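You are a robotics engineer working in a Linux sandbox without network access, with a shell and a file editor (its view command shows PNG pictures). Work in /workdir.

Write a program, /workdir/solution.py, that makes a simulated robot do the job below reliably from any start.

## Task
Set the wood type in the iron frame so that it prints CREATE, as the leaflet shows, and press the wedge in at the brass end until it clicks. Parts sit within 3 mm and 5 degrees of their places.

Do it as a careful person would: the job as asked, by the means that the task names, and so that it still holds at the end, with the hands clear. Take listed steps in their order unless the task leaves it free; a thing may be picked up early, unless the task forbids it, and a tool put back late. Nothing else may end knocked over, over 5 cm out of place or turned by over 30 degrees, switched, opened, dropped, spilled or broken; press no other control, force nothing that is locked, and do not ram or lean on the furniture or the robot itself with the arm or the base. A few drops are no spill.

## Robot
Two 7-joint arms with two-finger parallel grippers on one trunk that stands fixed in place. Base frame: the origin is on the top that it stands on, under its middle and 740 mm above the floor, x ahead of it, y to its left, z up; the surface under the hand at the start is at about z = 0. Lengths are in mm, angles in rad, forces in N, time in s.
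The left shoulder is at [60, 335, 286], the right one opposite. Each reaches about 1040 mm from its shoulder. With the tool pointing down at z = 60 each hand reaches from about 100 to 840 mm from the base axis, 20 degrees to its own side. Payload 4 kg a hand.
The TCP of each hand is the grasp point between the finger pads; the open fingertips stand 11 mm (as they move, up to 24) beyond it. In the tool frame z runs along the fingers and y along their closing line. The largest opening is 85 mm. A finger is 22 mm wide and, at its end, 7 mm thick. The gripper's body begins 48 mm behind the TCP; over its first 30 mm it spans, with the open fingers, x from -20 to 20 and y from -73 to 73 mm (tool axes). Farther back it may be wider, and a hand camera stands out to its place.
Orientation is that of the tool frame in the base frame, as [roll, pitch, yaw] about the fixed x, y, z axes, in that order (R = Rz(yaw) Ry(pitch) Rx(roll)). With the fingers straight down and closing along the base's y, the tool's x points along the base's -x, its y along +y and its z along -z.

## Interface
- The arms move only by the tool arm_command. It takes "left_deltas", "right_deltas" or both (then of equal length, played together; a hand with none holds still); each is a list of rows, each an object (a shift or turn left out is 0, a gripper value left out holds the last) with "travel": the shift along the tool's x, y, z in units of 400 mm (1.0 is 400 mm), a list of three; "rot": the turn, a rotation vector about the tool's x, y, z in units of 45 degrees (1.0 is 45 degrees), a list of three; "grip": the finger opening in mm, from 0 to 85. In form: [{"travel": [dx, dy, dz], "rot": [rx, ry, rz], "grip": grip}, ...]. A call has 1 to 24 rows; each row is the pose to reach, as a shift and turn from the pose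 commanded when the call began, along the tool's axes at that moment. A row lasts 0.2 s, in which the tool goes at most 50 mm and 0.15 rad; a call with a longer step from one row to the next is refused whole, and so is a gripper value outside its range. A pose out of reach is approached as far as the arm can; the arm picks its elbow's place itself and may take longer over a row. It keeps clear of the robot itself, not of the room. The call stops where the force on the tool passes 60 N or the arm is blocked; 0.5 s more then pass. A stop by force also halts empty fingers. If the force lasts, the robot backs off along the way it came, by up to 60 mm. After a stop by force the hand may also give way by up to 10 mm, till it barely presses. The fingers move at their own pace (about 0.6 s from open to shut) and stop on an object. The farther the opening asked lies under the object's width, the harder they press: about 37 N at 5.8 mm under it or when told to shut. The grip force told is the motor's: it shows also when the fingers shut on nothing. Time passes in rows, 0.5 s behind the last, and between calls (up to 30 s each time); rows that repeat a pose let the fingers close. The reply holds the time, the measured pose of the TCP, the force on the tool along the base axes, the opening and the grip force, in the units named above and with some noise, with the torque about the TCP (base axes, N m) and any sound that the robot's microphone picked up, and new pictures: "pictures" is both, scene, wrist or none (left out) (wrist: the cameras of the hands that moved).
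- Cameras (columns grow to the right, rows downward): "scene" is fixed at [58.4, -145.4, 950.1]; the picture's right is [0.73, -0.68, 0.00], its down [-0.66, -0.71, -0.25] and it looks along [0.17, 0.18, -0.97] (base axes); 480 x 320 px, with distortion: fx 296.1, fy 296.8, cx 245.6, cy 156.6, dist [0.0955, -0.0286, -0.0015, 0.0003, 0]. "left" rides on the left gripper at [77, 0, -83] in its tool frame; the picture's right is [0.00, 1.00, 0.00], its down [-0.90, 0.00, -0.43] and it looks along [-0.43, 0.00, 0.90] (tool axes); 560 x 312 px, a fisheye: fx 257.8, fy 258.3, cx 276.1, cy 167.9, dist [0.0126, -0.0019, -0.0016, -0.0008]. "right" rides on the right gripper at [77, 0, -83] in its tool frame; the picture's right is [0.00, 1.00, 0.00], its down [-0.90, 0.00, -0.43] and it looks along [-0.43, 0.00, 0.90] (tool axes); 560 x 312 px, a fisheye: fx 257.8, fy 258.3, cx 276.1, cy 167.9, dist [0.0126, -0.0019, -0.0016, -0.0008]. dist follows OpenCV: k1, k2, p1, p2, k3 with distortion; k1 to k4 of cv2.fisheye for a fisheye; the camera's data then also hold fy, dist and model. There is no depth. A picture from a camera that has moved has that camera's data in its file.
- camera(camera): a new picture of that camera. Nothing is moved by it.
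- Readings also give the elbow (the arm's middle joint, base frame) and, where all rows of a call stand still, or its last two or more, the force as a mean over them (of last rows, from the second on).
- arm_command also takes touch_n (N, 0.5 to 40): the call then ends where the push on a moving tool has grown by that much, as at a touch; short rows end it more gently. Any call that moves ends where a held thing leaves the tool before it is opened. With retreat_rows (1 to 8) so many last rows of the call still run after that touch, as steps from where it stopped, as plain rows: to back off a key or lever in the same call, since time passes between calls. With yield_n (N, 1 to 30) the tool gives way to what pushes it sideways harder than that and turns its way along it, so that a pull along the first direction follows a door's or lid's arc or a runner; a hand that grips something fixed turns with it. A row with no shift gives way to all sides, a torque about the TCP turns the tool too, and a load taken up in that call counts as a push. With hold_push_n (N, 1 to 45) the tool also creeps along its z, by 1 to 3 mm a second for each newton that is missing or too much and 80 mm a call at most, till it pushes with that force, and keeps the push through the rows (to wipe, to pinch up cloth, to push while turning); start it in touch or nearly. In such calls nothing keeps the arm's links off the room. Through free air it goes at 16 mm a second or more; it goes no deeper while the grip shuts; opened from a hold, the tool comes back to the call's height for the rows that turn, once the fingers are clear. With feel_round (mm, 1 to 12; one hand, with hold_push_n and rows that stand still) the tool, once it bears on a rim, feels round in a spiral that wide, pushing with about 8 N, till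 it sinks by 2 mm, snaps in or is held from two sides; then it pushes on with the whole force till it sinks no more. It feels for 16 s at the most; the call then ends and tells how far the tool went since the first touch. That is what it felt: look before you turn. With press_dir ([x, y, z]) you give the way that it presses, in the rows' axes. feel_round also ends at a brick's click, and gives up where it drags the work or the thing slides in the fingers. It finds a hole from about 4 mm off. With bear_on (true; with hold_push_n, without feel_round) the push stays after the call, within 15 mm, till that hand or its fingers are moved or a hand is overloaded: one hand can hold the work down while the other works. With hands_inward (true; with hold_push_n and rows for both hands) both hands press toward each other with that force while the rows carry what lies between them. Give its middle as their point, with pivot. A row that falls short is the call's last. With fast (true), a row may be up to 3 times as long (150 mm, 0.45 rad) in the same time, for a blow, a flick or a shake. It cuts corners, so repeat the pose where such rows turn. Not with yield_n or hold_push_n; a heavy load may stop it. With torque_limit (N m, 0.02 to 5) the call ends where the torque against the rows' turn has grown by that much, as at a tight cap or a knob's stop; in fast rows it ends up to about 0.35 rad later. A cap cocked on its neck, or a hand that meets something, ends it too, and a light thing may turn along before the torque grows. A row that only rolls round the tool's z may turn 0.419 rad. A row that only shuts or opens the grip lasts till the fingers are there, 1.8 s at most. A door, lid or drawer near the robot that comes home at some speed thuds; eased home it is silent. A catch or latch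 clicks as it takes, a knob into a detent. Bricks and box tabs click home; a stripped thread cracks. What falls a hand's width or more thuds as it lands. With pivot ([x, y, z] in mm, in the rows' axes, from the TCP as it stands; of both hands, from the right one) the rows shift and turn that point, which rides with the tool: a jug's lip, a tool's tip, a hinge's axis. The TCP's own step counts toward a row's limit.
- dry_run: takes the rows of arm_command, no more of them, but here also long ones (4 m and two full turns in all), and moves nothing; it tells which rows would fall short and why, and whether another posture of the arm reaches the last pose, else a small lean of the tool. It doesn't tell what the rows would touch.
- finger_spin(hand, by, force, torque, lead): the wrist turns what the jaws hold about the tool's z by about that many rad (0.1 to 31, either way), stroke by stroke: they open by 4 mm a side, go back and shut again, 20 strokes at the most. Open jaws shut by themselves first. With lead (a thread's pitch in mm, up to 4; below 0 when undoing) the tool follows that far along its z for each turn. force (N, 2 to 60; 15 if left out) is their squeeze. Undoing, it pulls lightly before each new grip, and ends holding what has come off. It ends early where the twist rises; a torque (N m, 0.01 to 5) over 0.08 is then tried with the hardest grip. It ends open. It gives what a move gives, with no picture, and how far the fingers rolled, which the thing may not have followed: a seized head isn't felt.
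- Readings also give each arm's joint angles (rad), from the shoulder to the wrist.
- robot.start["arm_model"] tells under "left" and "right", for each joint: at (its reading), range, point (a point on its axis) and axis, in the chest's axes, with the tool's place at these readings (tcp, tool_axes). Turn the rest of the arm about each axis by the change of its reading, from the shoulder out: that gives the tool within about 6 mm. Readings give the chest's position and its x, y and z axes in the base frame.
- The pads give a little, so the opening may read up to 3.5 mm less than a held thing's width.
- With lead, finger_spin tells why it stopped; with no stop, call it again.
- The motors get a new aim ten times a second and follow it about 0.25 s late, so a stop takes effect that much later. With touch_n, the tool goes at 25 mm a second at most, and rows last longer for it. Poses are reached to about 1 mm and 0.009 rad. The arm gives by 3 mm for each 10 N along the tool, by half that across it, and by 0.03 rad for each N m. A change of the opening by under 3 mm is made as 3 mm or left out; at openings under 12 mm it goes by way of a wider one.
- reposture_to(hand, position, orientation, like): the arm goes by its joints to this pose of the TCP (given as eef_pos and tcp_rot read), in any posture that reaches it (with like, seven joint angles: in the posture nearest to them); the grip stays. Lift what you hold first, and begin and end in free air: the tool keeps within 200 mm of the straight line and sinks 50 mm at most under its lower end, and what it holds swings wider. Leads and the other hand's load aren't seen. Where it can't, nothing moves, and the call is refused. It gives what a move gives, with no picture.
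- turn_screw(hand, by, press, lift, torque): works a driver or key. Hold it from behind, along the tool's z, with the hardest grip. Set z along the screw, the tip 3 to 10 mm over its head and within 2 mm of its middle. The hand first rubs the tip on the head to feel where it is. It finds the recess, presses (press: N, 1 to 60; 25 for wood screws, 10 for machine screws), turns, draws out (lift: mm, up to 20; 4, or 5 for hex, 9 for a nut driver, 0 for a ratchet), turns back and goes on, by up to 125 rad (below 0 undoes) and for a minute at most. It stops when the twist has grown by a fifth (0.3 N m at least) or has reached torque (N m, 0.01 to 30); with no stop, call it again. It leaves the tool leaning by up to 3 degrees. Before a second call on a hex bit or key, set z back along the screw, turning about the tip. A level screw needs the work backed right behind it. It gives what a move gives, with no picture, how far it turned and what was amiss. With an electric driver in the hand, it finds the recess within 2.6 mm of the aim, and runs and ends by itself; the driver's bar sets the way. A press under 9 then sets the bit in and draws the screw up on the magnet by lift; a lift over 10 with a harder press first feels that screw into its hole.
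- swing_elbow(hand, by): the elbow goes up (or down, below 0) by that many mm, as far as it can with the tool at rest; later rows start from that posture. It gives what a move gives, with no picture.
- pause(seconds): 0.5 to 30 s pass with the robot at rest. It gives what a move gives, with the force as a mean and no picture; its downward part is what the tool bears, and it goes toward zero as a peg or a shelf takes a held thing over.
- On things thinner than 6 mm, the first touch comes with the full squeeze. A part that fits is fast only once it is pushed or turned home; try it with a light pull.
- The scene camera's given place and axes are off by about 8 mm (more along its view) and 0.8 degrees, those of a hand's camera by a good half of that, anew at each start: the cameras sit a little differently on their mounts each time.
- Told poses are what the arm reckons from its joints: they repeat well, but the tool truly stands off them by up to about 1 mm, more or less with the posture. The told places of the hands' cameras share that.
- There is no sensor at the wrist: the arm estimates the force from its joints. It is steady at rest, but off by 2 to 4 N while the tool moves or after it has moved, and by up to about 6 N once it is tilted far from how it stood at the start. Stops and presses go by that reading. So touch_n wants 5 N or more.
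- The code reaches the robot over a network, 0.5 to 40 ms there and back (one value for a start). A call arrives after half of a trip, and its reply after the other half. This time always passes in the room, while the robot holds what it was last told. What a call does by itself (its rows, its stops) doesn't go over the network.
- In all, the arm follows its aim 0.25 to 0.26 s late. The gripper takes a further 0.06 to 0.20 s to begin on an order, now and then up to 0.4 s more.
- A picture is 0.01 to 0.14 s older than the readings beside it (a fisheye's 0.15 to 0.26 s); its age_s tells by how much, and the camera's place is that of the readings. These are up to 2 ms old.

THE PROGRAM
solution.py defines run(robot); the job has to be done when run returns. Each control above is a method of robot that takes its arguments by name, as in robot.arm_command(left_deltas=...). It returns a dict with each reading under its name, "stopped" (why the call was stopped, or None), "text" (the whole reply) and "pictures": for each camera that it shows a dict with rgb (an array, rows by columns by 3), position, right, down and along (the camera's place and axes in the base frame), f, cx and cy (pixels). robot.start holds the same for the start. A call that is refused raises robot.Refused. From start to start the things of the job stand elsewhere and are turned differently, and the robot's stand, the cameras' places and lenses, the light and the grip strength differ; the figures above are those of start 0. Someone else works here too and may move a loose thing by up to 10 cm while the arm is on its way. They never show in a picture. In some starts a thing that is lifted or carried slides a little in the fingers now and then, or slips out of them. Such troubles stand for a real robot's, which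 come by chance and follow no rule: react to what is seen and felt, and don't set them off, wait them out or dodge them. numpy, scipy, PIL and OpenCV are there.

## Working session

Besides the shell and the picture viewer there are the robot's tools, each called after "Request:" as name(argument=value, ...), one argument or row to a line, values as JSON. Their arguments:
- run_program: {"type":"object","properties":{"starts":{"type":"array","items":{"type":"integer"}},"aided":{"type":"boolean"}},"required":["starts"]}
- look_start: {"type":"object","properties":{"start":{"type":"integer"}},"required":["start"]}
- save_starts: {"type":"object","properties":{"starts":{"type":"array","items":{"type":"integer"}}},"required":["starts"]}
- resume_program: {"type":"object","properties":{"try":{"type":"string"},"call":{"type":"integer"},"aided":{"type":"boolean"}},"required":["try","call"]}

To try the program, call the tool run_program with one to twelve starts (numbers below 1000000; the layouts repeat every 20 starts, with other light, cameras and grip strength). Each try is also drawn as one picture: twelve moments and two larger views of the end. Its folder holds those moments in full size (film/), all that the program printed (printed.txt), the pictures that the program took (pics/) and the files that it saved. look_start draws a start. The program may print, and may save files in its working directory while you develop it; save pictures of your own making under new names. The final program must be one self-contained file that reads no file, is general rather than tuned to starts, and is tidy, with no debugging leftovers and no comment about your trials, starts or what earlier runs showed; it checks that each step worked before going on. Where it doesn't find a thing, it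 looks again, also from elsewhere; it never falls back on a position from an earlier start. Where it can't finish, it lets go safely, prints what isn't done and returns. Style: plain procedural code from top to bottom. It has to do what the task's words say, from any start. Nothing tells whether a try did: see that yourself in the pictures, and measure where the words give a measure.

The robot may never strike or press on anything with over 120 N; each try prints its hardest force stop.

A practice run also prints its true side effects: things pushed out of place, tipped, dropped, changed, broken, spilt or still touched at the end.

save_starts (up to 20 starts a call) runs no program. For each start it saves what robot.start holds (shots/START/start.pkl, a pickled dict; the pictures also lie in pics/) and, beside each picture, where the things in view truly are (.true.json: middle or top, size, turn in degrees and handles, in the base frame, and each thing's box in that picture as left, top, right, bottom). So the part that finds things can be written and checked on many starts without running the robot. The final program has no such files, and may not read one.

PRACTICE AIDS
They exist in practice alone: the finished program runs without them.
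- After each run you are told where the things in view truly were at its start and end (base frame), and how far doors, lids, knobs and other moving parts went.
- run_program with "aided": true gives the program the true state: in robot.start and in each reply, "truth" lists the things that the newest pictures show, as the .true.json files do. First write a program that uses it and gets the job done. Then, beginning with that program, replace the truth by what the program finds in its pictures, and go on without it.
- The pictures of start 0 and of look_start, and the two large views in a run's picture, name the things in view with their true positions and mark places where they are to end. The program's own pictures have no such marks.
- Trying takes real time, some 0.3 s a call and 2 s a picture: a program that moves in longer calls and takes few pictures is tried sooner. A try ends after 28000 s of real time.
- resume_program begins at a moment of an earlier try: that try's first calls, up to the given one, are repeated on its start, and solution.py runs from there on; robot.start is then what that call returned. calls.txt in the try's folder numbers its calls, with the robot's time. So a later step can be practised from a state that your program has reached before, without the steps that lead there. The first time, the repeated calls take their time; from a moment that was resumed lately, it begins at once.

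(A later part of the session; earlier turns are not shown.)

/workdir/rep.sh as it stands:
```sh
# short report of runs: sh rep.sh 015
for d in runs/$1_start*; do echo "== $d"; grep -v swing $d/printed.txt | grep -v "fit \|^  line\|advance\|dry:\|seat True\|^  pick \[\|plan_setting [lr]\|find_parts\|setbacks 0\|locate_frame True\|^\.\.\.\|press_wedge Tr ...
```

```bash
cd /workdir; ls; sh rep.sh 020 200 60 | head -250
```

```text
colstat.py
dev.py
drop.py
ed.py
gather.py
lean_test.py
lib0.py
mk.sh
mont.py
p1_core.py
p2_find.py
p3_motion.py
p4_job.py
pics
proto.py
rep.sh
runs
shim.py
shots
solution.py
start0
t1.py
t10.py
t11.py
t12.py
t13.py
t14.py
t15.py
t16.py
t17.py
t18.py
t19.py
t2.py
t20.py
t21.py
t22.py
t23.py
t24.py
t25.py
t26.py
t27.py
t28.py
t29.py
t3.py
t30.py
t4.py
t5.py
t6.py
t7.py
t8.py
t9.py
tmp
topple.py
vis.py
== runs/020_start11
  calibrate frame(236.8 19.2 9.0 130° m0.95 s0.86)
  calibrate frame(236.7 17.9 9.0 130° m0.95 s0.86)
DROP C block [-196.8  143.8] [('letter c block', [232.0, -166.0, 17.0], 146.0, 180)]
STEP #134 C pic 21 setbacks 1
  examine C(231.8 -165.5 18.2 -34° up[-0.0, 0.0, -1.0] m0.90)
     truth letter c block [232.0, -166.0, 17.0] 146.0 tilt 180
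  plan_moving right [ 230.7 -164.8   16.1   -3.7   -0.6] -> [329.2  71.4  12.8  -1.    0.7] gap 48
  examine C(332.0 63.8 12.0 121° up[-1.0, 0.0, 0.0] m0.87) face[-0.5  0.9  0. ]
     truth letter c block [332.0, 64.0, 12.0] -60.0 tilt 90
  plan_moving right [332.7  62.7   9.9  -1.   -0.6] -> [391.4  89.2  11.8  -3.7   0.7] gap 48
DROP R rim [-42.8 -19.2] [('letter r block', [279.0, -1.0, 30.0], 121.0, 0)]
STEP #353 R pic 43 setbacks 1
  examine R(278.1 -0.7 29.3 121° m0.83 s0.95)
     truth letter r block [279.0, -1.0, 30.0] 121.0 tilt 0
  pick None
STEP #492 T pic 59 setbacks 1
  examine T(396.0 -188.6 16.7 82° m0.80 s0.95)
     truth letter t block [396.0, -189.0, 17.0] 83.0 tilt 0
DROP flower rim [  7.5 -35.1] [('flower block', [311.0, 21.0, 12.0], -174.0, 180)]
STEP #598 flower pic 72 setbacks 1
  examine flower(310.4 22.0 12.6 -174° up[-1.0, 0.0, 0.0] m0.77) face[-1.  -0.1  0. ]
     truth flower block [311.0, 21.0, 12.0] -174.0 tilt 180
  plan_moving right [310.4  22.   10.1   0.1   0. ] -> [370.  -10.    7.5  -1.    0. ] gap 48
    >#640 put_down r the force on the tool changed by as much as was as  [369.9, -11.3, 33.8] [-0.9, -0.5, -0.9] 
STEP #658 flower pic 79 setbacks 2
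  examine flower(370.3 -11.3 12.1 119° up[-1.0, 0.0, 0.0] m0.78) face[-0.5  0.9  0. ]
     truth flower block [370.0, -12.0, 12.0] 120.0 tilt 180
  plan_moving right [370.9 -12.4  10.   -1.1  -0.6] -> [391.4  89.2  11.2  -3.7   0.7] gap 48
  examine flower(387.1 90.8 10.7 -32° up[1.0, 0.0, -0.0] m0.82) face[ 0.8 -0.5 -0. ]
     truth flower block [388.0, 90.0, 10.0] -32.0 tilt 90
  plan_moving right [387.1  90.8   8.2  -0.6   0. ] -> [390.   90.    7.5  -2.1   0. ] gap 48
    >#751 put_down r the held thing left the tool; the commanded pose i  [388.4, 88.4, 94.4] [-1.6, -0.8, -1.3] 
STEP #763 flower pic 93 setbacks 1
  examine flower(390.1 92.9 10.2 -86° up[1.0, 0.0, -0.0] m0.84) face[ 0.1 -1.  -0. ]
     truth flower block [391.0, 91.0, 10.0] 177.0 tilt 90
  plan_moving left [390.1  94.2   8.1   1.6  -0.6] -> [391.4  90.8  11.2   3.7   0.7] gap 48
    >#818 put_down l the held thing left the tool; the commanded pose i  [390.5, 93.0, 94.6] [1.0, -0.1, 0.7] 
  examine flower(431.2 59.7 10.1 130° up[-1.0, 0.0, 0.0] m0.86) face[-0.6  0.8  0. ]
     truth flower block [431.0, 60.0, 10.0] 128.0 tilt 90
  plan_moving None
STEP #863 flower pic 106 setbacks 1
  examine flower(431.3 59.5 10.0 130° up[-1.0, 0.0, 0.0] m0.80) face[-0.6  0.8  0. ]
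     truth flower block [431.0, 60.0, 10.0] 128.0 tilt 90
  plan_moving None
STEP #901 flower pic 111 setbacks 2
  examine flower(431.1 59.7 10.0 129° up[-1.0, 0.0, 0.0] m0.82) face[-0.6  0.8  0. ]
     truth flower block [431.0, 60.0, 10.0] 128.0 tilt 90
  plan_moving None
STEP #945 flower pic 116 setbacks 3
  search None
  examine flower(431.2 59.6 10.0 129° up[-1.0, 0.0, 0.0] m0.86) face[-0.6  0.8  0. ]
     truth flower block [431.0, 60.0, 10.0] 128.0 tilt 90
  plan_moving None
STEP #1004 flower pic 125 setbacks 4
  search None
  examine flower(431.2 59.7 10.0 129° up[-1.0, 0.0, 0.0] m0.81) face[-0.6  0.8  0. ]
     truth flower block [431.0, 60.0, 10.0] 128.0 tilt 90
  plan_moving None
STEP #1075 flower pic 134 setbacks 5
  search None
== runs/020_start12
  calibrate None
  calibrate frame(174.7 -4.0 9.0 17° m0.92 s0.89)
  calibrate frame(176.2 -3.1 9.0 17° m0.90 s0.89)
DROP A line [8.1 2.6] [('letter a block', [145.0, -13.0, 20.0], -162.0, 180)]
STEP #276 A pic 37 setbacks 1
  examine A(144.6 -13.1 20.4 17° up[-0.0, 0.0, -1.0] m0.78)
     truth letter a block [145.0, -13.0, 20.0] -162.0 tilt 180
  plan_moving right [144.8 -13.1  21.4  -2.8  -0.2] -> [330.1  -9.9  11.5  -2.6  -0.2] gap 48
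    >#325 put_down r the force on the tool changed by as much as was as  [334.7, -6.9, 37.1] [-2.0, 0.2, 1.5] 
STEP #343 A pic 46 setbacks 2
  examine A(329.9 -11.1 12.6 29° up[-0.0, 0.0, -1.0] m0.79)
     truth letter a block [330.0, -10.0, 12.0] -150.0 tilt 180
  plan_moving left [331.  -10.5  10.4   0.5  -0.6] -> [329.2 -11.4  14.2   1.    0.7] gap 48
  examine A(333.9 -4.7 13.6 -120° up[1.0, 0.0, -0.0] m0.76) face[-0.5 -0.9 -0. ]
     truth letter a block [334.0, -5.0, 14.0] -101.0 tilt 90
  plan_moving left [334.6  -3.6  11.4   1.   -0.6] -> [329.2 -11.4  12.3   1.    0.7] gap 48
    >#467 put_down l the force on the tool changed by as much as was as  [336.1, 2.0, 31.9] [-1.9, -2.2, 2.5] 
DROP T trayrim [  93.5 -122.4] [('letter t block', [294.0, -6.0, 12.0], -125.0, 180)]
STEP #539 T pic 70 setbacks 1
  examine T(293.5 -7.0 12.5 55° up[-0.0, 0.0, -1.0] m0.76)
     truth letter t block [294.0, -6.0, 12.0] -125.0 tilt 180
  plan_moving left [297.1  -1.9  16.4   1.    0.7] -> [329.2  48.6  21.8   1.   -0.6] gap 39
  examine T(325.6 42.1 12.3 60° up[-1.0, 0.0, 0.0] m0.79) face[0.5 0.9 0. ]
     truth letter t block [326.0, 43.0, 12.0] -114.0 tilt 90
  plan_moving right [324.9  41.   10.2  -2.1  -0.6] -> [329.2  51.4  11.8  -1.    0.7] gap 48
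    >#664 put_down r the force on the tool changed by as much as was as  [338.3, 39.5, 30.3] [-0.5, -1.8, 2.9] 
  examine wedge(317.6 -219.9 16.5 103° m0.78)
     truth red wedge [318.0, -219.0, 16.0] -77.0 tilt 0
DROP wedge line [-8.1  7.8] [('red wedge', [169.0, 5.0, 41.0], -144.0, 10)]
STEP #813 wedge pic 103 setbacks 1
  examine wedge(124.3 67.9 7.0 25° up[-1.0, 0.0, 0.0] m0.79) face[0.9 0.4 0. ]
     truth red wedge [125.0, 69.0, 7.0] 25.0 tilt 90
  plan_moving right [126.1  68.7   9.3   0.4   0.7] -> [328.6  70.8  14.7  -0.5  -0.6] gap 47
  examine wedge(327.7 71.1 10.5 150° m0.79)
     truth red wedge [328.0, 72.0, 11.0] -30.0 tilt 0
    >#937 press_wedge r None snap [92.8, -28.9, 53.3] [-1.4, -4.5, 24.1] 25
    SHORT #938 rise right [ 91.2 -29.6  70.   -2.8  -0. ] [ 91.4 -29.4  62.1  -2.8  -0. ] [ 1.8  0.4  0.4  2.3 -0.3  0.5 -0.8] [30.0, -163.1, 670.9]
CREATE is set and the wedge has clicked.
pictures 118 cpu 83 widest elbow {'left': 408.0, 'right': 361.9}
== runs/020_start13
  calibrate frame(264.6 4.6 9.0 -137° m0.95 s0.86)
  calibrate frame(265.9 4.6 9.0 -137° m0.95 s0.86)
DROP R slot [-89.5  -4. ] [('letter r block', [329.0, 69.0, 30.0], -132.0, 0)]
STEP #156 R pic 24 setbacks 1
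  examine R(328.4 69.0 29.1 -132° m0.79 s0.92)
     truth letter r block [329.0, 69.0, 30.0] -132.0 tilt 0
DROP E block [222.  209.1] [('letter e block', [226.0, 279.0, 17.0], 6.0, 0), ('letter e block', [315.0, -326.0, 21.0], -93.0, 147)]
STEP #240 E pic 34 setbacks 1
  examine E(225.2 278.6 16.8 5° m0.88 s0.95)
     truth letter e block [226.0, 279.0, 17.0] 6.0 tilt 0
DROP A rim [ 42.  -33.7] [('letter a block', [204.0, 41.0, 16.0], -148.0, 90)]
STEP #342 A pic 44 setbacks 1
  examine A(203.5 39.7 16.3 -148° up[-0.0, 1.0, -0.0] m0.84) face[-0.5  0.8 -0. ]
     truth letter a block [204.0, 41.0, 16.0] -148.0 tilt 90
  plan_moving right [203.8  39.4  13.8  -1.   -0.2] -> [208.6  89.2  16.4   0.5   0.7] gap 43
  examine E(314.2 -317.2 17.9 85° up[-1.0, 0.0, 0.0] m0.78) face[0.1 1.  0. ]
     truth letter e block [315.0, -316.0, 17.0] -94.0 tilt 180
  plan_moving right [ 314.1 -318.8   16.    -4.8    0.7] -> [ 248.9 -230.7   17.3   -2.6   -0.6] gap 48
  examine E(256.5 -226.8 16.3 -150° up[1.0, 0.0, -0.0] m0.81) face[-0.9 -0.5 -0. ]
     truth letter e block [256.0, -227.0, 17.0] 42.0 tilt 90
  plan_moving left [ 256.5 -226.8   13.8    0.5    0. ] -> [ 250.  -230.    14.5    3.1    0. ] gap 48
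STEP #601 E pic 73 setbacks 1
  examine E(249.4 -230.6 16.7 0° up[1.0, 0.0, -0.0] m0.78) face[ 1.  0. -0.]
     truth letter e block [251.0, -230.0, 17.0] 50.0 tilt 90
  plan_moving right [ 248.  -230.6   14.6   -3.1   -0.6] -> [ 248.4 -230.    17.5    0.     0.7] gap 48
  examine wedge(309.6 -233.6 16.5 99° m0.78)
     truth red wedge [310.0, -233.0, 16.0] -81.0 tilt 0
    >#775 press_wedge l None snap [328.7, 64.9, 53.1] [-0.1, 6.7, 24.1] 25
    SHORT #776 rise left [328.7  64.9  70.    0.8  -0. ] [328.1  65.1  59.6   0.8  -0. ] [ 0.6  0.5 -0.3  2.   0.3  0.6  1.4] [240.1, 222.0, 650.0]
CREATE is set and the wedge has clicked.
pictures 94 cpu 88 widest elbow {'left': 361.1, 'right': 404.9}
== runs/020_start15
  calibrate frame(284.7 29.2 9.0 -22° m0.92 s0.70)
  calibrate frame(283.3 27.8 9.0 -22° m0.91 s0.70)
DROP C line [85.5  1.9] [('letter c block', [336.0, 8.0, 20.0], 159.0, 90)]
STEP #142 C pic 21 setbacks 1
  examine C(335.7 8.2 19.9 159° up[1.0, 0.0, -0.0] m0.74) face[-0.9  0.4 -0. ]
     truth letter c block [336.0, 8.0, 20.0] 159.0 tilt 90
  plan_moving left [335.7   8.2  20.9  -0.4   0. ] -> [370.  430.   13.    3.1   0. ] gap 48
    >#190 put_down l the force on the tool changed by as much as was as  [370.2, 429.6, 38.6] [0.2, -1.5, 1.8] 
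STEP #210 C pic 28 setbacks 2
  examine C(369.2 429.9 11.4 0° up[-1.0, 0.0, 0.0] m0.78) face[1. 0. 0.]
     truth letter c block [371.0, 430.0, 12.0] 0.0 tilt 90
  plan_moving left [367.9 429.9   9.2   3.1  -0.6] -> [370.  431.6  11.8   4.7   0.7] gap 48
    >#354 pick l the held thing left the tool; the commanded pose i  [216.2, -221.5, 73.8] [-0.3, -0.5, 0.7] 
STEP #365 E pic 44 setbacks 1
  examine E(213.0 -219.1 16.4 -92° m0.85 s0.93)
     truth letter e block [214.0, -219.0, 17.0] -92.0 tilt 0
DROP T line [-17.9   4.6] [('letter t block', [257.0, 40.0, 26.0], 104.0, 90)]
STEP #493 T pic 57 setbacks 1
  examine T(256.7 40.9 25.2 105° up[0.92, -0.39, -0.0] m0.65) face[-1.  -0.3 -0. ]
     truth letter t block [257.0, 40.0, 26.0] 104.0 tilt 90
  plan_moving right [255.7  40.6  28.    0.3  -0.3] -> [ 231.9 -170.    26.    -0.     0.7] gap 48
    >#529 pick r the held thing left the tool; the commanded pose i  [246.5, 36.8, 102.3] [1.1, -0.4, -1.3] 
STEP #548 T pic 64 setbacks 2
  examine T(246.4 46.5 20.9 -131° up[1.0, 0.0, -0.0] m0.67) face[-0.7 -0.8 -0. ]
     truth letter t block [246.0, 45.0, 20.0] -51.0 tilt 90
  plan_moving left [245.7  45.7  23.7   0.9  -0.3] -> [ 231.7 -169.    23.4    0.5    0.7] gap 39
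DROP E slot [-50.7   3.5] [('letter e block', [217.0, 58.0, 24.0], -112.0, 98), ('letter e block', [313.0, 18.0, 20.0], -22.0, 0)]
STEP #671 E pic 77 setbacks 1
  examine E(217.7 58.5 24.1 -113° up[0.95, 0.27, -0.14] m0.63) face[-1.  -0.  -0.1]
     truth letter e block [217.0, 58.0, 24.0] -112.0 tilt 98
  plan_moving right [217.7  58.8  21.6  -1.5   0.1] -> [230.4 210.   16.5   0.   -0.2] gap 37
STEP #754 E pic 86 setbacks 2
  examine E(229.4 211.2 16.2 -91° up[1.0, 0.0, -0.0] m0.72) face[-0. -1. -0.]
     truth letter e block [230.0, 210.0, 17.0] 163.0 tilt 90
  plan_moving left [229.5 212.5  14.1   1.6  -0.6] -> [228.4 210.   17.5   0.    0.7] gap 48
STEP #881 flower pic 99 setbacks 1
  examine flower(275.5 185.1 16.4 53° m0.87 s0.93)
     truth flower block [276.0, 185.0, 17.0] -128.0 tilt 0
  examine wedge(293.5 -225.0 16.5 98° m0.66)
     truth red wedge [294.0, -225.0, 16.0] -82.0 tilt 0
    >#1005 press_wedge l None snap [204.0, 62.0, 52.9] [-2.9, 0.5, 24.7] 25
    SHORT #1006 rise left [204.   61.9  70.   -0.4  -0. ] [204.1  62.3  61.5  -0.4   0. ] [ 0.7  0.5 -0.5  2.3  0.5  0.5  2. ] [210.1, 223.2, 664.0]
CREATE is set and the wedge has clicked.
pictures 114 cpu 170 widest elbow {'left': 458.0, 'right': 408.9}
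== runs/020_start18
  calibrate frame(322.9 90.9 9.0 11° m0.94 s0.77)
  calibrate frame(323.4 92.3 9.0 11° m0.93 s0.77)
  pick None
STEP #152 R pic 24 setbacks 1
  examine R(410.1 208.7 16.7 -102° m0.85 s0.93)
     truth letter r block [410.0, 209.0, 17.0] -102.0 tilt 0
DROP A slot [-27.9  -2.1] [('letter a block', [293.0, 84.0, 25.0], -5.0, 24)]
STEP #255 A pic 37 setbacks 1
  examine A(292.9 83.9 24.5 175° up[-0.01, 0.4, 0.92] m0.85)
     truth letter a block [293.0, 84.0, 25.0] -5.0 tilt 24
  plan_moving right [292.9  83.9  22.   -1.7   0. ] -> [229.1 -10.    9.2   0.    0.3] gap 43
STEP #322 A pic 44 setbacks 2
  examine A(232.0 -9.0 10.8 90° m0.91 s0.98)
     truth letter a block [231.0, -9.0, 12.0] 90.0 tilt 0
DROP E line [-35.  -11.6] [('letter e block', [352.0, 97.0, 20.0], 11.0, 0), ('letter e block', [257.0, 71.0, 25.0], 106.0, 90)]
STEP #447 E pic 57 setbacks 1
  examine None
     truth letter e block [257.0, 71.0, 25.0] 106.0 tilt 90
STEP #487 E pic 62 setbacks 2
  examine E(258.4 71.5 25.5 107° up[0.88, -0.48, -0.01] m0.64) face[-1.  -0.3 -0. ]
     truth letter e block [257.0, 71.0, 25.0] 106.0 tilt 90
  plan_moving right [258.5  71.2  24.5  -1.3  -0.3] -> [249.9 -10.   10.1   0.    0.1] gap 37
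    >#543 put_down r the force on the tool changed by as much as was as  [253.7, -8.7, 33.8] [-0.5, -1.3, 1.4] 
STEP #559 E pic 71 setbacks 3
  examine E(251.6 -8.8 10.5 -90° up[1.0, 0.0, -0.0] m0.82) face[-0. -1. -0.]
     truth letter e block [251.0, -9.0, 11.0] -90.0 tilt 90
  plan_moving left [251.6  -7.4   8.4   1.6  -0.6] -> [248.4 -10.   11.5   0.    0.7] gap 48
  examine wedge(375.0 -218.8 16.5 97° m0.78)
     truth red wedge [374.0, -219.0, 16.0] -84.0 tilt 0
DROP wedge line [-38.3   5.1] [('red wedge', [291.0, 95.0, 42.0], 179.0, 0)]
STEP #727 T pic 91 setbacks 1
  examine T(298.8 86.4 19.4 12° m0.58 s0.92)
     truth letter t block [299.0, 87.0, 20.0] 12.0 tilt 0
  plan_moving None
STEP #777 E pic 98 setbacks 1
  examine wedge(263.9 81.3 30.3 -89° up[-0.07, 0.97, 0.25] m0.48) face[-1.  -0.   0.2]
     truth letter e block [265.0, 80.0, 20.0] 11.0 tilt 0
  plan_moving right [264.3  81.3  27.8   0.   -0.2] -> [349.2  11.4  14.6  -1.    0.7] gap 30
    >#817 pick r the force on the tool changed by as much as was as  [260.1, 88.0, 64.1] [-1.2, 0.1, 1.8] 
  pick None
STEP #839 E pic 105 setbacks 2
  examine flower(244.7 76.8 19.3 -170° up[-0.05, 0.0, 1.0] m0.47 s0.92)
     truth flower block [244.0, 77.0, 20.0] 11.0 tilt 0
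  plan_moving right [238.3  75.7  21.5   0.2   0. ] -> [306.8  -4.4  13.5  -1.    0. ] gap 48
STEP #898 E pic 112 setbacks 3
  examine E(265.1 80.6 19.4 10° m0.83 s0.93)
     truth letter e block [265.0, 81.0, 20.0] 10.0 tilt 0
  examine wedge(265.0 138.5 10.5 -177° m0.80)
     truth red wedge [265.0, 139.0, 11.0] 3.0 tilt 0
    >#1043 press_wedge r None snap [237.3, 77.9, 53.5] [-3.8, -6.8, 25.3] 25
    SHORT #1044 rise right [236.8  76.5  70.    0.2  -0. ] [236.7  75.7  59.3   0.2   0. ] [ 0.9  0.6 -0.4  1.8  0.3  0.7  1.9] [217.0, -135.0, 624.0]
CREATE is set and the wedge has clicked.
pictures 130 cpu 178 widest elbow {'left': 409.1, 'right': 361.0}
== runs/020_start19
  calibrate frame(216.7 14.5 9.0 69° m0.93 s0.81)
  calibrate frame(217.0 15.7 9.0 69° m0.94 s0.81)
    >#125 pick l the held thing left the tool; the commanded pose i  [241.3, -130.2, 75.4] [-0.9, -0.5, -0.8] 
DROP C line [85.4  5.8] [('letter c block', [244.0, -149.0, 17.0], -145.0, 0)]
STEP #142 C pic 21 setbacks 1
  search None
  examine C(244.6 -149.6 17.4 -145° m0.84 s0.92)
     truth letter c block [244.0, -149.0, 17.0] -145.0 tilt 0
DROP R line [59.   0.9] [('letter r block', [226.0, 33.0, 20.0], 155.0, 180)]
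STEP #247 R pic 33 setbacks 1
  examine R(226.5 32.9 20.8 -25° up[0.01, 0.0, -1.0] m0.74)
     truth letter r block [226.0, 33.0, 20.0] 155.0 tilt 180
  plan_moving right [226.6  32.8  21.8  -0.4   0.1] -> [309.9 -10.1  11.7  -2.1   0.1] gap 48
    >#306 put_down r the force on the tool changed by as much as was as  [308.0, -12.4, 39.3] [-0.4, -0.1, -0.5] 
STEP #324 R pic 42 setbacks 2
  examine R(310.6 -8.9 12.4 -120° up[-0.0, 0.0, -1.0] m0.81)
     truth letter r block [310.0, -9.0, 12.0] 60.0 tilt 180
```

```bash
cd /workdir; wc -l p*.py; cat p1_core.py p2_find.py
```

```text
  275 p1_core.py
  253 p2_find.py
  293 p3_motion.py
  467 p4_job.py
  134 proto.py
 1422 total
"""Sets the wood type CREATE in the iron frame and presses the wedge home.

Lengths are in mm and angles in rad. The frame's own x runs from its brass end to its iron end; a block's
own x runs along the line of type and its y towards the top of its letter.
"""
import contextlib
import functools
import itertools
import math

import cv2
import numpy as np
from scipy.spatial.transform import Rotation

PI = math.pi
UP = np.array([0.0, 0.0, 1.0])
SIDE = {'left': 1, 'right': -1}
OTHER = {'left': 'right', 'right': 'left'}

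# The parts.
LINE = ['C', 'R', 'E', 'A', 'T', 'E', 'flower', 'wedge']
SIZE = {'C': (24, 32, 21), 'R': (26, 32, 21), 'E': (22, 32, 21), 'A': (27, 32, 21), 'T': (24, 32, 21),
        'N': (29, 32, 21), 'K': (28, 32, 21), 'flower': (20, 32, 21), 'wedge': (14, 31, 21),
        'stray': (30, 30, 24), 'frame': (198, 50, 18), 'tray': (241, 241, 11)}
WEDGE_TAPER = (2.5, 7.0)
TRAY_FLOOR = 6.0
POCKET_FLOOR = 8.0
POCKET_END = 91.0
RIM = 18.0

# The robot: its shoulders, its links, and how far the fingertips lie beyond the TCP and the wrist behind it.
SHOULDER = {'left': np.array([60.0, 335.0, 286.0]), 'right': np.array([60.0, -335.0, 286.0])}
UPPER_ARM = 420.0
FOREARM = 315.0
TIP = 23.3
WRIST = 309.5

# What is known during a run.
readings, aims, offsets, mounts, table_colours, scene = {}, {}, {}, {}, {}, {}
parked, sounds = set(), []


# ---------------------------------------------------------------- geometry

def wrap(angle):
    return (angle + PI) % (2 * PI) - PI


def turn(vector):
    return cv2.Rodrigues(np.asarray(vector, float))[0]


def heading(yaw):
    return np.array([math.cos(yaw), math.sin(yaw), 0.0])


def make_body(name, pos, rot):
    return {'name': name, 'size': np.array(SIZE[name], float), 'pos': np.array(pos, float), 'rot': rot}


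def yaw_of(body):
    return math.atan2(body['rot'][1, 0], body['rot'][0, 0])


def to_base(body, points):
    return body['pos'] + np.asarray(points, float) @ body['rot'].T


def to_own(body, points):
    return (np.asarray(points, float) - body['pos']) @ body['rot']


def relative_to(carrier, body):
    return dict(body, pos=to_own(carrier, body['pos']), rot=carrier['rot'].T @ body['rot'])


def carried_by(carrier, body):
    return dict(body, pos=to_base(carrier, body['pos']), rot=carrier['rot'] @ body['rot'])


def turned_round(body):
    return dict(body, rot=turn(UP * PI) @ body['rot'])


def corners_of(body):
    return to_base(body, np.array(list(itertools.product((-0.5, 0.5), repeat=3))) * body['size'])


def top_of(body):
    return corners_of(body)[:, 2].max()


# ---------------------------------------------------------------- pictures

def make_view(hand, picture, tool, opening):
    rgb = picture['rgb'].astype(np.float32)
    view = {key: picture[key] for key in ('f', 'fy', 'cx', 'cy', 'dist')}
    view.update(hand=hand, tool=tool, opening=opening, told=picture['position'] + offsets[hand],
                axes=np.array([picture['right'], picture['down'], picture['along']], float))
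    if hand not in table_colours:
        table_colours[hand] = table_colour(rgb)
    view['rgb'] = cv2.GaussianBlur(rgb / table_colours[hand], (0, 0), 0.6)
    return view


def table_colour(rgb):
    """The colour of the wooden top: what is both bright and warm in a picture from high up."""
    pixels = cv2.GaussianBlur(rgb, (0, 0), 2)[:200, 80:-80].reshape(-1, 3) + 1
    pixels = pixels[pixels[:, 1] > np.percentile(pixels[:, 1], 45)]
    warm = pixels[:, 0] / pixels[:, 2]
    return np.median(pixels[warm > np.percentile(warm, 40)], axis=0).astype(np.float32)


def brightness(rgb):
    return rgb @ np.array([0.3, 0.6, 0.1], np.float32)


def warmth(rgb):
    """About 0 on the top, 0.3 on the type's wood and -0.3 on grey things."""
    return np.log((rgb[..., 0] + 0.03) / (rgb[..., 2] + 0.03))


def redness(rgb):
    return np.log((rgb[..., 0] + 0.03) / (rgb[..., 1] + 0.03))


def eye_of(view):
    return view['told'] + mounts[view['hand']][:3] @ view['axes']


def project(view, points):
    mount = mounts[view['hand']]
    seen = ((points - view['told']) @ view['axes'].T - mount[:3]) @ turn(mount[3:])
    radius = np.hypot(seen[..., 0], seen[..., 1]) + 1e-9
    angle = np.arctan2(radius, seen[..., 2])
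    scale = angle * np.polyval([*view['dist'][3::-1], 1.0], angle ** 2) / radius
    return np.stack([view['cx'] + view['f'] * seen[..., 0] * scale,
                     view['cy'] + view['fy'] * seen[..., 1] * scale], axis=-1)


def colours_at(view, pixels):
    pixels = pixels.astype(np.float32)
    return cv2.remap(view['rgb'], pixels[..., 0], pixels[..., 1], cv2.INTER_LINEAR, borderMode=cv2.BORDER_REPLICATE)


def in_sight(view, points, blockers=()):
    """Which points lie within the picture and behind neither the fingers nor the given bodies."""
    height, width = view['rgb'].shape[:2]
    pixels = project(view, points)
    clear = (pixels[..., 1] > 2) & (pixels[..., 1] < height - 3) & (pixels[..., 0] > 2) & (pixels[..., 0] < width - 3)
    clear &= np.hypot(pixels[..., 0] - view['cx'], pixels[..., 1] - view['cy']) < 272
    eye = to_own(view['tool'], eye_of(view))
    rays = to_own(view['tool'], points) - eye
    tip = np.interp(view['opening'], [0, 32, 50, 85], [TIP + 0.6, TIP, TIP - 2.3, 11])
    for x in (12, 6, 0, -6, -12):
        share = (x - eye[0]) / np.minimum(rays[..., 0], -1e-6)
        aside = np.abs(eye[1] + share * rays[..., 1]) - view['opening'] / 2
        back = tip - eye[2] - share * rays[..., 2]
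        clear &= ~((share < 1) & (back > -2) & (aside > -1 - 2 * (back > 30)) & (aside < 12 + 6 * np.maximum(back - 20, 0)))
    for body in blockers:
        eye = to_own(body, eye_of(view))
        rays = to_own(body, points) - eye + 1e-9
        low, high = (-body['size'] / 2 - 1.5 - eye) / rays, (body['size'] / 2 + 1.5 - eye) / rays
        enter, leave = np.minimum(low, high).max(-1), np.maximum(low, high).min(-1)
        clear &= ~((enter < leave) & (enter < 1) & (leave > 0))
    return clear


def level_grid(middle, half, pitch):
    """Points of a level plane: columns go along x and rows along y."""
    xs, ys = (np.arange(-(h // pitch), h // pitch + 1) * pitch for h in half)
    x, y = np.meshgrid(xs, ys)
    return np.stack([x, y, np.zeros(x.shape)], axis=-1) + middle


# ---------------------------------------------------------------- fitting a body to its edges

@functools.cache
def edges_of(name):
    """Points on a part's edges, each with its edge's direction and the normals of the two faces that meet there."""
    x, y, z = np.array(SIZE[name]) / 2
    profile = [(x, z), (x, WEDGE_TAPER[1] - z), (x - WEDGE_TAPER[0], -z)] if name == 'wedge' else [(x, z), (x, -z)]
    ring = np.array([(a, 0, b) for a, b in profile] + [(-a, 0, b) for a, b in profile[::-1]])
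    end = np.array([0.0, 1.0, 0.0])
    sides = np.cross(np.roll(ring, -1, axis=0) - ring, end)
    sides /= np.linalg.norm(sides, axis=1, keepdims=True)
    edges = []
    for i, corner in enumerate(ring):
        edges.append((corner - y * end, corner + y * end, sides[i - 1], sides[i]))
        edges += [(corner + y * out, ring[(i + 1) % len(ring)] + y * out, sides[i], out) for out in (end, -end)]
    samples = []
    for start, stop, *normals in edges:
        length = np.linalg.norm(stop - start)
        way = (stop - start) / length
        samples += [(start + along * way, way, normals) for along in np.linspace(1.5, length - 1.5, int(min(length / 2, 40)))]
    return [np.array(column) for column in zip(*samples)]


def facing_edges(body, eye):
    """The points on edges that show from the eye, each edge's direction, and whether it is part of the outline."""
    points, ways, normals = edges_of(body['name'])
    eye = to_own(body, eye)
    facing = np.sum(normals * (eye - points)[:, None], axis=-1) / np.linalg.norm(eye)
    outline = (facing.min(axis=1) <= 0) & (facing.max(axis=1) > 0)
    crease = (facing.min(axis=1) >= 0.15) & (np.sum(normals.prod(axis=1), axis=-1) < 0.5) & (body['name'] != 'frame')
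    return points[outline | crease], ways[outline | crease], outline[outline | crease]


def match_edges(view, body, reach, blockers):
    """Looks across each visible edge point for the step in colour that the body should make there."""
    own, ways, outline = facing_edges(body, eye_of(view))
    keep = in_sight(view, to_base(body, own), blockers)
    own, ways, outline = own[keep], ways[keep], outline[keep]
    if not len(own):
        return own, np.zeros((0, 2)), np.zeros((0, 2)), 0
    pixels = project(view, to_base(body, own))
    along = project(view, to_base(body, own + 0.1 * ways)) - pixels
    along /= np.linalg.norm(along, axis=1, keepdims=True) + 1e-9
    normals = along[:, ::-1] * [1, -1]
    core = project(view, to_base(body, ways * np.sum(own * ways, axis=1, keepdims=True)))
    normals *= np.sign(np.sum(normals * (pixels - core), axis=1))[:, None]
    steps = np.arange(-reach - 2.5, reach + 2.6, 0.5)
    lines = pixels[:, None] + steps[None, :, None] * normals[:, None]
    profile = sum(colours_at(view, lines + shift * along[:, None]) for shift in (-1, 0, 1)) / 3
    inside, outside = profile[:, :-8], profile[:, 8:]
    slope = np.linalg.norm(profile[:, 5:-3] - profile[:, 3:-5], axis=-1) / (brightness(profile[:, 4:-4]) + 1)
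    if body['name'] == 'frame':
        brass = (own[:, :1] < -90) & (np.abs(own[:, 1:2]) < 19)
        fitting = np.where(brass, (warmth(inside) > warmth(outside) + 0.2) & (warmth(outside) > -0.12),
                           brightness(outside) > 1.2 * brightness(inside))
    else:
        tint = redness if body['name'] == 'wedge' else warmth
        fitting = np.where(outline[:, None], tint(inside) > tint(outside) + 0.07,
                           np.minimum(tint(inside), tint(outside)) > 0.1)
    left, middle, right = slope[:, :-2], slope[:, 1:-1], slope[:, 2:]
    peaks = (middle >= left) & (middle > right) & (middle > 0.012) & fitting[:, 1:-1]
    score = peaks * np.sqrt(middle) * np.exp(-(steps[5:-5] / reach) ** 2)
    rows = np.flatnonzero(score.max(axis=1) > 0)
    best = score.argmax(axis=1)[rows]
    left, middle, right = left[rows, best], middle[rows, best], right[rows, best]
    offset = steps[5:-5][best] + 0.25 * (right - left) / (2 * middle - left - right)
    return own[rows], pixels[rows] + offset[:, None] * normals[rows], normals[rows], len(own)


def fit_body(body, views, doubt, reaches, axes=np.eye(3), blockers=(), calibrate=False):
    """Moves the body onto its edges in the views. doubt: how far it may be off, as shifts and turns along axes.

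    With calibrate, the mount of the views' camera is fitted too. The result's 'match' is the share of edge
    points that agree with the pictures.
    """
    hand = views[0]['hand']
    mount = mounts[hand].copy()
    doubt = np.array([*doubt, *([6, 6, 6, 0.02, 0.02, 0.02] if calibrate else [0] * 6)], float)
    free = np.eye(12)[doubt > 0] * doubt

    def moved(x):
        change = x @ free
        mounts[hand] = mount + change[6:]
        return dict(body, pos=body['pos'] + axes @ change[:3], rot=turn(axes @ change[3:6]) @ body['rot'])

    def misses(x):
        now = moved(x)
        return np.concatenate([np.sum((project(view, to_base(now, own)) - pixels) * normals, axis=1)
                               for view, (own, pixels, normals, _) in zip(views, matches)])

    x = np.zeros(len(free))
    for reach in reaches:
        matches = [match_edges(view, moved(x), reach, blockers) for view in views]
        for _ in range(3):
            miss = misses(x)
            slopes = np.stack([misses(x + 1e-3 * unit) - miss for unit in np.eye(len(x))], axis=1) / 1e-3
            weighted = slopes.T / (1 + (miss / (0.4 * reach)) ** 2) ** 2
            x -= np.linalg.solve(weighted @ slopes + np.eye(len(x)), weighted @ miss + x)
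    agreeing = np.sum(np.exp(-(misses(x) / (0.6 * reaches[-1])) ** 2))
    return dict(moved(x), match=agreeing / max(sum(match[3] for match in matches), 20))


# ---------------------------------------------------------------- finding things

# The raised faces of the type as seen from above. A character is 1 mm wide and 2 mm high.
FACE_NAMES = ['C', 'R', 'E', 'A', 'T', 'N', 'K', 'flower']
FACES = """
|   .....####.....       |         ......####...... |   .################  |          .####.           |
|  ####'' ''''#####.     |      .#####''''######'   |   ###'    ''#####'   |         .#######          |
|  ##'         '#####.   |     #####'     ######    |   ##        #####    |         ########.         |
|  ''           #######. |     #####      ######    |             #####    |        ##########         |
|                ####### |     #####      ######    |             #####    |       .###########        |
|                ####### |     ######     ######    |      ##.  ..#####    |       #######  ###.       |
|                ####### |      '######..#######    |      ############    |      #######   '###.      |
|                ####### |        ##############    |      ##'   '#####    |     .########.######      |
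|                ####### |       .#####' '######    |             #####    |     #################     |
| .#.           #######' |      ######'   ######    |  .          #####    |    #######        ###.    |
| ###          .#####'   |     ######     ######    |  ##         #####    |   .######         '###    |
| ####..    ..#####'     |   .######     .######    |  ###.     ..#####.   |  .#######         .####.  |
|  ''''#########''       |  ######'     #########   |  '#################  |  #########        ####### |
| #####################. |   .####.         ...####.   |    ######      #########.. |                    |
| ####'''########''''### |    '###        .########    |     ''###       '######    |                    |
| ###     ######     '## |     ##        .########     |        ###.      ######    |         ..         |
| '''     ######      '' |     ##      .##########     |         '###.    ######    |     ....###....    |
|         ######         |     ##.    ############     |           '###..#######    |    ############    |
|         ######         |     ###  .#######'  ###     |           .############    |    .###########    |
|         ######         |     ###########'    ###     |          .#############    |  ################  |
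|         ######         |     ##########'     ###     |         ###############    |    '###########'   |
|         ######         |     ########'       ###     |       .#######  '######    |    .###########    |
|         ######         |     #######'        ###     |      .######'    ######    |    ''''####''''    |
|         ######         |     #####'          ###     |     #######'     ######    |         ''         |
|         #######        |     ####'           ####    |   .######'      .######.   |                    |
|       ###########      |     '''           '######'  |  #######'      ########### |                    |
"""
LEGIBLE = 0.75


@functools.cache
def face_of(name):
    """A block's top, 1 on bare wood and 0 on the raised face; columns go along its x and rows along its y."""
    bank, column = divmod(FACE_NAMES.index(name), 4)
    lines = [line.split('|')[column + 1] for line in FACES.split('\n')[1 + 13 * bank:14 + 13 * bank]]
    wood = np.array([[mark not in inked for mark in line] for line in lines for inked in ("#'", '#.')], np.float32)
    return cv2.GaussianBlur(np.pad(wood[::-1], ((3, 3), (0, 0)), constant_values=1), (0, 0), 1.0)


def wood_tone(rgb):
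    return rgb[..., 0] - 0.6 * rgb[..., 2]


def disc(radius):
    return cv2.getStructuringElement(cv2.MORPH_ELLIPSE, (2 * radius + 1, 2 * radius + 1))


def plan_view(view, grid, blockers=()):
    return colours_at(view, project(view, grid)), in_sight(view, grid, blockers)


def find_box(name, grid, shade, yaws):
    """The place and turn at which an outline of this size best encloses a high shade, with a low one around it."""
    pitch = grid[0, 1, 0] - grid[0, 0, 0]
    half = np.array(SIZE[name][:2]) / 2
    kernel_grid = level_grid(0, [np.linalg.norm(half) + 20] * 2, pitch)
    best = None
    for yaw in yaws:
        beyond = (np.abs(kernel_grid @ turn(UP * yaw))[..., :2] - half).max(axis=-1)
        inside, around = (beyond > -14) & (beyond < 0), (beyond > 0) & (beyond < 14)
        scores = cv2.filter2D(shade, -1, inside / inside.sum() - around / around.sum(), borderType=cv2.BORDER_CONSTANT)
        if best is None or scores.max() > best['score']:
            x, y, _ = grid.reshape(-1, 3)[scores.argmax()]
            best = dict(make_body(name, [x, y, SIZE[name][2] / 2], turn(UP * yaw)), score=scores.max())
    return best


def find_tray(view):
    grid = level_grid([310, 280 * np.sign(view['told'][1]), 9], (200, 260), 2.5)
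    rgb, seen = plan_view(view, grid)
    tray = find_box('tray', grid, np.clip(-warmth(rgb), 0, 0.25) * seen * 4, np.radians(np.arange(-45, 45, 1.5)))
    return tray if tray['score'] > 0.4 else None


def find_leaflet(views):
    """For each y, the least x of the white leaflet's foot near it."""
    grid = level_grid([550, 0, 0], (200, 600), 4)
    white = np.zeros(grid.shape[:2], np.uint8)
    for view in views:
        rgb, seen = plan_view(view, grid)
        white |= cv2.morphologyEx(np.uint8(seen & (warmth(rgb) < -0.15) & (brightness(rgb) > 0.75)), cv2.MORPH_OPEN, disc(1))
    for tray in scene['trays']:
        white[np.abs(to_own(tray, grid)[..., :2]).max(axis=-1) < 132] = 0
    foot = np.where(white, grid[..., 0], 750).min(axis=1)
    return grid[:, 0, 1], cv2.erode(foot[:, None], np.ones((31, 1)))[:, 0]


def find_frame(view):
    """The iron frame, dark against the top; the warmer of its ends is the brass one."""
    grid = level_grid([290, 30, RIM], (260, 280), 2.5)
    rgb, seen = plan_view(view, grid)
    seen &= grid[..., 0] < np.interp(grid[..., 1], *scene['leaflet'])
    frame = find_box('frame', grid, np.clip(0.8 - brightness(rgb), -0.1, 0.4) * seen * 2.5, np.radians(np.arange(0, 180, 2)))
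    ends = [plan_view(view, to_base(frame, level_grid([x, 0, 9], (7, 12), 1))) for x in (-95, 95)]
    brass, iron = (warmth(rgb).mean(axis=0).max() for rgb, _ in ends)
    if frame['score'] < 0.3 or abs(brass - iron) < 0.15 or not all(seen.mean() > 0.9 for _, seen in ends):
        return None
    return frame if brass > iron else turned_round(frame)


def floor_under(place):
    if np.all(np.abs(to_own(scene['frame'], place)[:2]) < (POCKET_END, 18)):
        return POCKET_FLOOR
    return TRAY_FLOOR * any(np.abs(to_own(tray, place)[:2]).max() < 125 for tray in scene['trays'])


def read_block(view, place, reach, names=FACE_NAMES, yaws=np.radians(np.arange(0, 360, 5))):
    """The upright block within reach of a place whose top best shows one of the faces, with its 'score'."""
    half = 24 + reach
    tone = wood_tone(colours_at(view, project(view, level_grid(place + 11.5 * UP, (half + 8, half + 8), 1))))
    best = {'score': -1}
    for yaw in yaws:
        matrix = cv2.getRotationMatrix2D((half + 8, half + 8), math.degrees(yaw), 1)
        matrix[:, 2] -= 8.5
        turned = cv2.warpAffine(tone, matrix, (2 * half + 2, 2 * half + 2))
        for name in names:
            width = SIZE[name][0]
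            left = half + 1 - reach - (width + 1) // 2
            scores = cv2.matchTemplate(turned[9:-9, left:left + width + 2 * reach], face_of(name), cv2.TM_CCOEFF_NORMED)
            _, score, _, (column, row) = cv2.minMaxLoc(scores)
            if score > best['score']:
                shift = [left + column + width / 2 - half, row + 25 - half, 0]
                best = dict(make_body(name, place + turn(UP * yaw) @ shift, turn(UP * yaw)), score=score)
    return best


def wholly_seen(view, body, middle, half):
    return np.abs(body['pos'] - middle)[:2].max() < half - 15 and in_sight(view, corners_of(body)).all()


def find_parts(view, middle, half):
    """Brings the loose parts around a place up to date: upright type by its face, the wedge by its red, and any
    other piece of wood as a 'stray'."""
    grid, eye, frame = level_grid([*middle[:2], 20], (half, half), 1.5), eye_of(view), scene['frame']
    brass = dict(frame, pos=to_base(frame, [-95, 0, 0]), size=np.array([10, 36, 18]))
    rgb, seen = plan_view(view, grid, [brass, *scene['line']])
    behind, on_top = (grid + (grid - eye) * drop / (eye[2] - 20) for drop in (8, 20))
    seen &= (on_top[..., 0] < np.interp(on_top[..., 1], *scene['leaflet']) - 5) & (np.hypot(grid[..., 0], grid[..., 1]) > 120)
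    off_grey = np.min([(np.abs(to_own(box, behind)) - box['size'] / 2)[..., :2].max(axis=-1)
                       for box in (frame, *scene['trays'])], axis=0)
    warm = warmth(rgb)
    odd = seen & ((warm > np.where(off_grey < -7, -0.14, 0.12)) | ((off_grey > 16) & (warm < -0.14)))
    odd = cv2.morphologyEx(np.uint8(odd), cv2.MORPH_CLOSE, disc(3)) * seen
    found = []
    for _ in range(24):
        odd = cv2.morphologyEx(odd, cv2.MORPH_OPEN, disc(4))
        if not odd.any():
            break
        depth = cv2.GaussianBlur(cv2.distanceTransform(odd, cv2.DIST_L2, 3), (0, 0), 3)
        near = (np.linalg.norm(grid - grid.reshape(-1, 3)[depth.argmax()], axis=-1) < 24) & (odd > 0)
        place = grid[near].mean(axis=0)
        place += (place - eye) * (9.5 - floor_under(place)) / (eye[2] - 20)
        part = make_body('wedge', place, np.eye(3)) if np.median(redness(rgb)[near]) > 0.4 else read_block(view, place, 12)
        if part.get('score', 1) < LEGIBLE:
            part = make_body('stray', place, np.eye(3))
        odd[near | ~in_sight(view, grid, [dict(part, size=part['size'] + 4)])] = 0
        solid = np.percentile(warm[near], 85) > 0.03 if part['name'] != 'stray' else np.median(warm[near]) > 0.08 and depth.max() > 4.5
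        if solid and wholly_seen(view, part, middle, half):
            found.append(part)
    scene['parts'] = found + [part for part in scene['parts'] if not wholly_seen(view, part, middle, half - 5)
                              and all(np.linalg.norm(part['pos'] - new['pos']) > 20 for new in found)]
    return found


def fit_lying(name, place, views):
    """Fits a part that lies flat on any of its faces or, if that fits poorly, leans or lies on something."""
    rests = [turn(axis * PI / 2) @ turn([0, flip, 0]) for axis in np.eye(3) for flip in (0, PI)[:1 + (name == 'wedge')]]
    tilts = [np.zeros(3)] + [0.45 * heading(k * PI / 3) for k in range(6)]
    floor, best = floor_under(place), {'match': 0}
    for seats, doubt in (([(0, tilts[0])], np.array([6, 6, 0, 0, 0, 0.3])),
                         (itertools.product((0, 12, 23), tilts), np.array([6, 6, 5, 0.2, 0.2, 0.3]))):
        fits = []
        for (lift, tilt), rest, yaw in itertools.product(seats, rests, np.arange(6) * PI / 6):
            rot = turn(tilt) @ turn(UP * yaw) @ rest
            body = make_body(name, [*place[:2], floor + lift + np.abs(rot[2]) @ SIZE[name] / 2], rot)
            fits.append(fit_body(body, views, doubt, [12, 7, 4]))
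        for fit in sorted(fits, key=lambda fit: -fit['match'])[:12]:
            fit = fit_body(fit, views, doubt / 2, [4, 3, 2, 2])
            if fit['match'] > best['match'] and corners_of(fit)[:, 2].min() > min(floor, TRAY_FLOOR) - 2.5:
                best = fit
        if best['match'] > 0.65:
            break
        best = dict(best, match=best['match'] * 1.12)
    return best


def read_together(place, views):
    """The block whose face several views agree on, at whatever height it stands."""
    best, most = None, 1.2
    for height in np.arange(10.5, 46, 3):
        reads = [read_block(view, np.array([*place[:2], height]), 14) for view in views]
        reads = [read for read in reads if read['score'] > LEGIBLE - 0.1 and all(
            read['name'] != seated['name'] or np.linalg.norm(read['pos'] - seated['pos']) > 8 for seated in scene['line'])]
        for read in reads:
            alike = [other for other in reads if other['name'] == read['name'] and np.linalg.norm(other['pos'] - read['pos']) < 7]
            middle = np.mean([other['pos'] for other in alike], axis=0)
            agreement = sum(other['score'] * math.exp(-np.sum((other['pos'] - middle) ** 2) / 40) for other in alike)
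            if agreement > most:
                best, most = dict(read, pos=middle), agreement
    return best


def ink_on(views, block):
    """The share of a block's own top that is dark with a raised face, in the view that shows the most of it."""
    points = to_base(block, level_grid([0, 0, 11.5], (8, 12), 1))
    shares = [0.0]
    for view in views:
        ray = to_own(block, eye_of(view)) - 11.5 * UP
        rgb, seen = plan_view(view, points, scene['line'])
        if ray[2] > 0.25 * np.linalg.norm(ray) and seen.mean() > 0.6:
            warm = warmth(rgb[seen])
            shares.append(np.mean(warm < np.percentile(warm, 90) - 0.2))
    return max(shares)


def place_frame(frame):
    scene['line'] = [carried_by(frame, relative_to(scene['frame'], part)) for part in scene['line']]
    scene['frame'] = frame


def slot_of(index):
    """Where along the frame a part of the line sits when the line is closed up."""
    return POCKET_END - sum(SIZE[name][0] + 0.1 for name in LINE[:index]) - SIZE[LINE[index]][0] / 2


def seated_at(name, along):
    return carried_by(scene['frame'], make_body(name, [along, 0, POCKET_FLOOR + 10.5 - RIM / 2], np.eye(3)))


def read_line(view):
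    """The parts that stand in their places in the frame, counted from the iron end up to the first that doesn't."""
    line = []
    for index, name in enumerate(LINE):
        part = seated_at(name, slot_of(index))
        if name == 'wedge':
            rgb, _ = plan_view(view, to_base(part, level_grid([-1, 0, 11], (4, 12), 1)))
            good = np.mean(redness(rgb) > 0.3) > 0.9
        else:
            read = read_block(view, part['pos'], 6, [name], yaw_of(part) + np.radians([-3, 0, 3]))
            along, aside, _ = to_own(part, read['pos'])
            good = read['score'] > LEGIBLE and -3.5 < along < 2.5 and abs(aside) < 2.5
            part = seated_at(name, slot_of(index) + along)
        if not good:
            break
        line.append(part)
    return line
```

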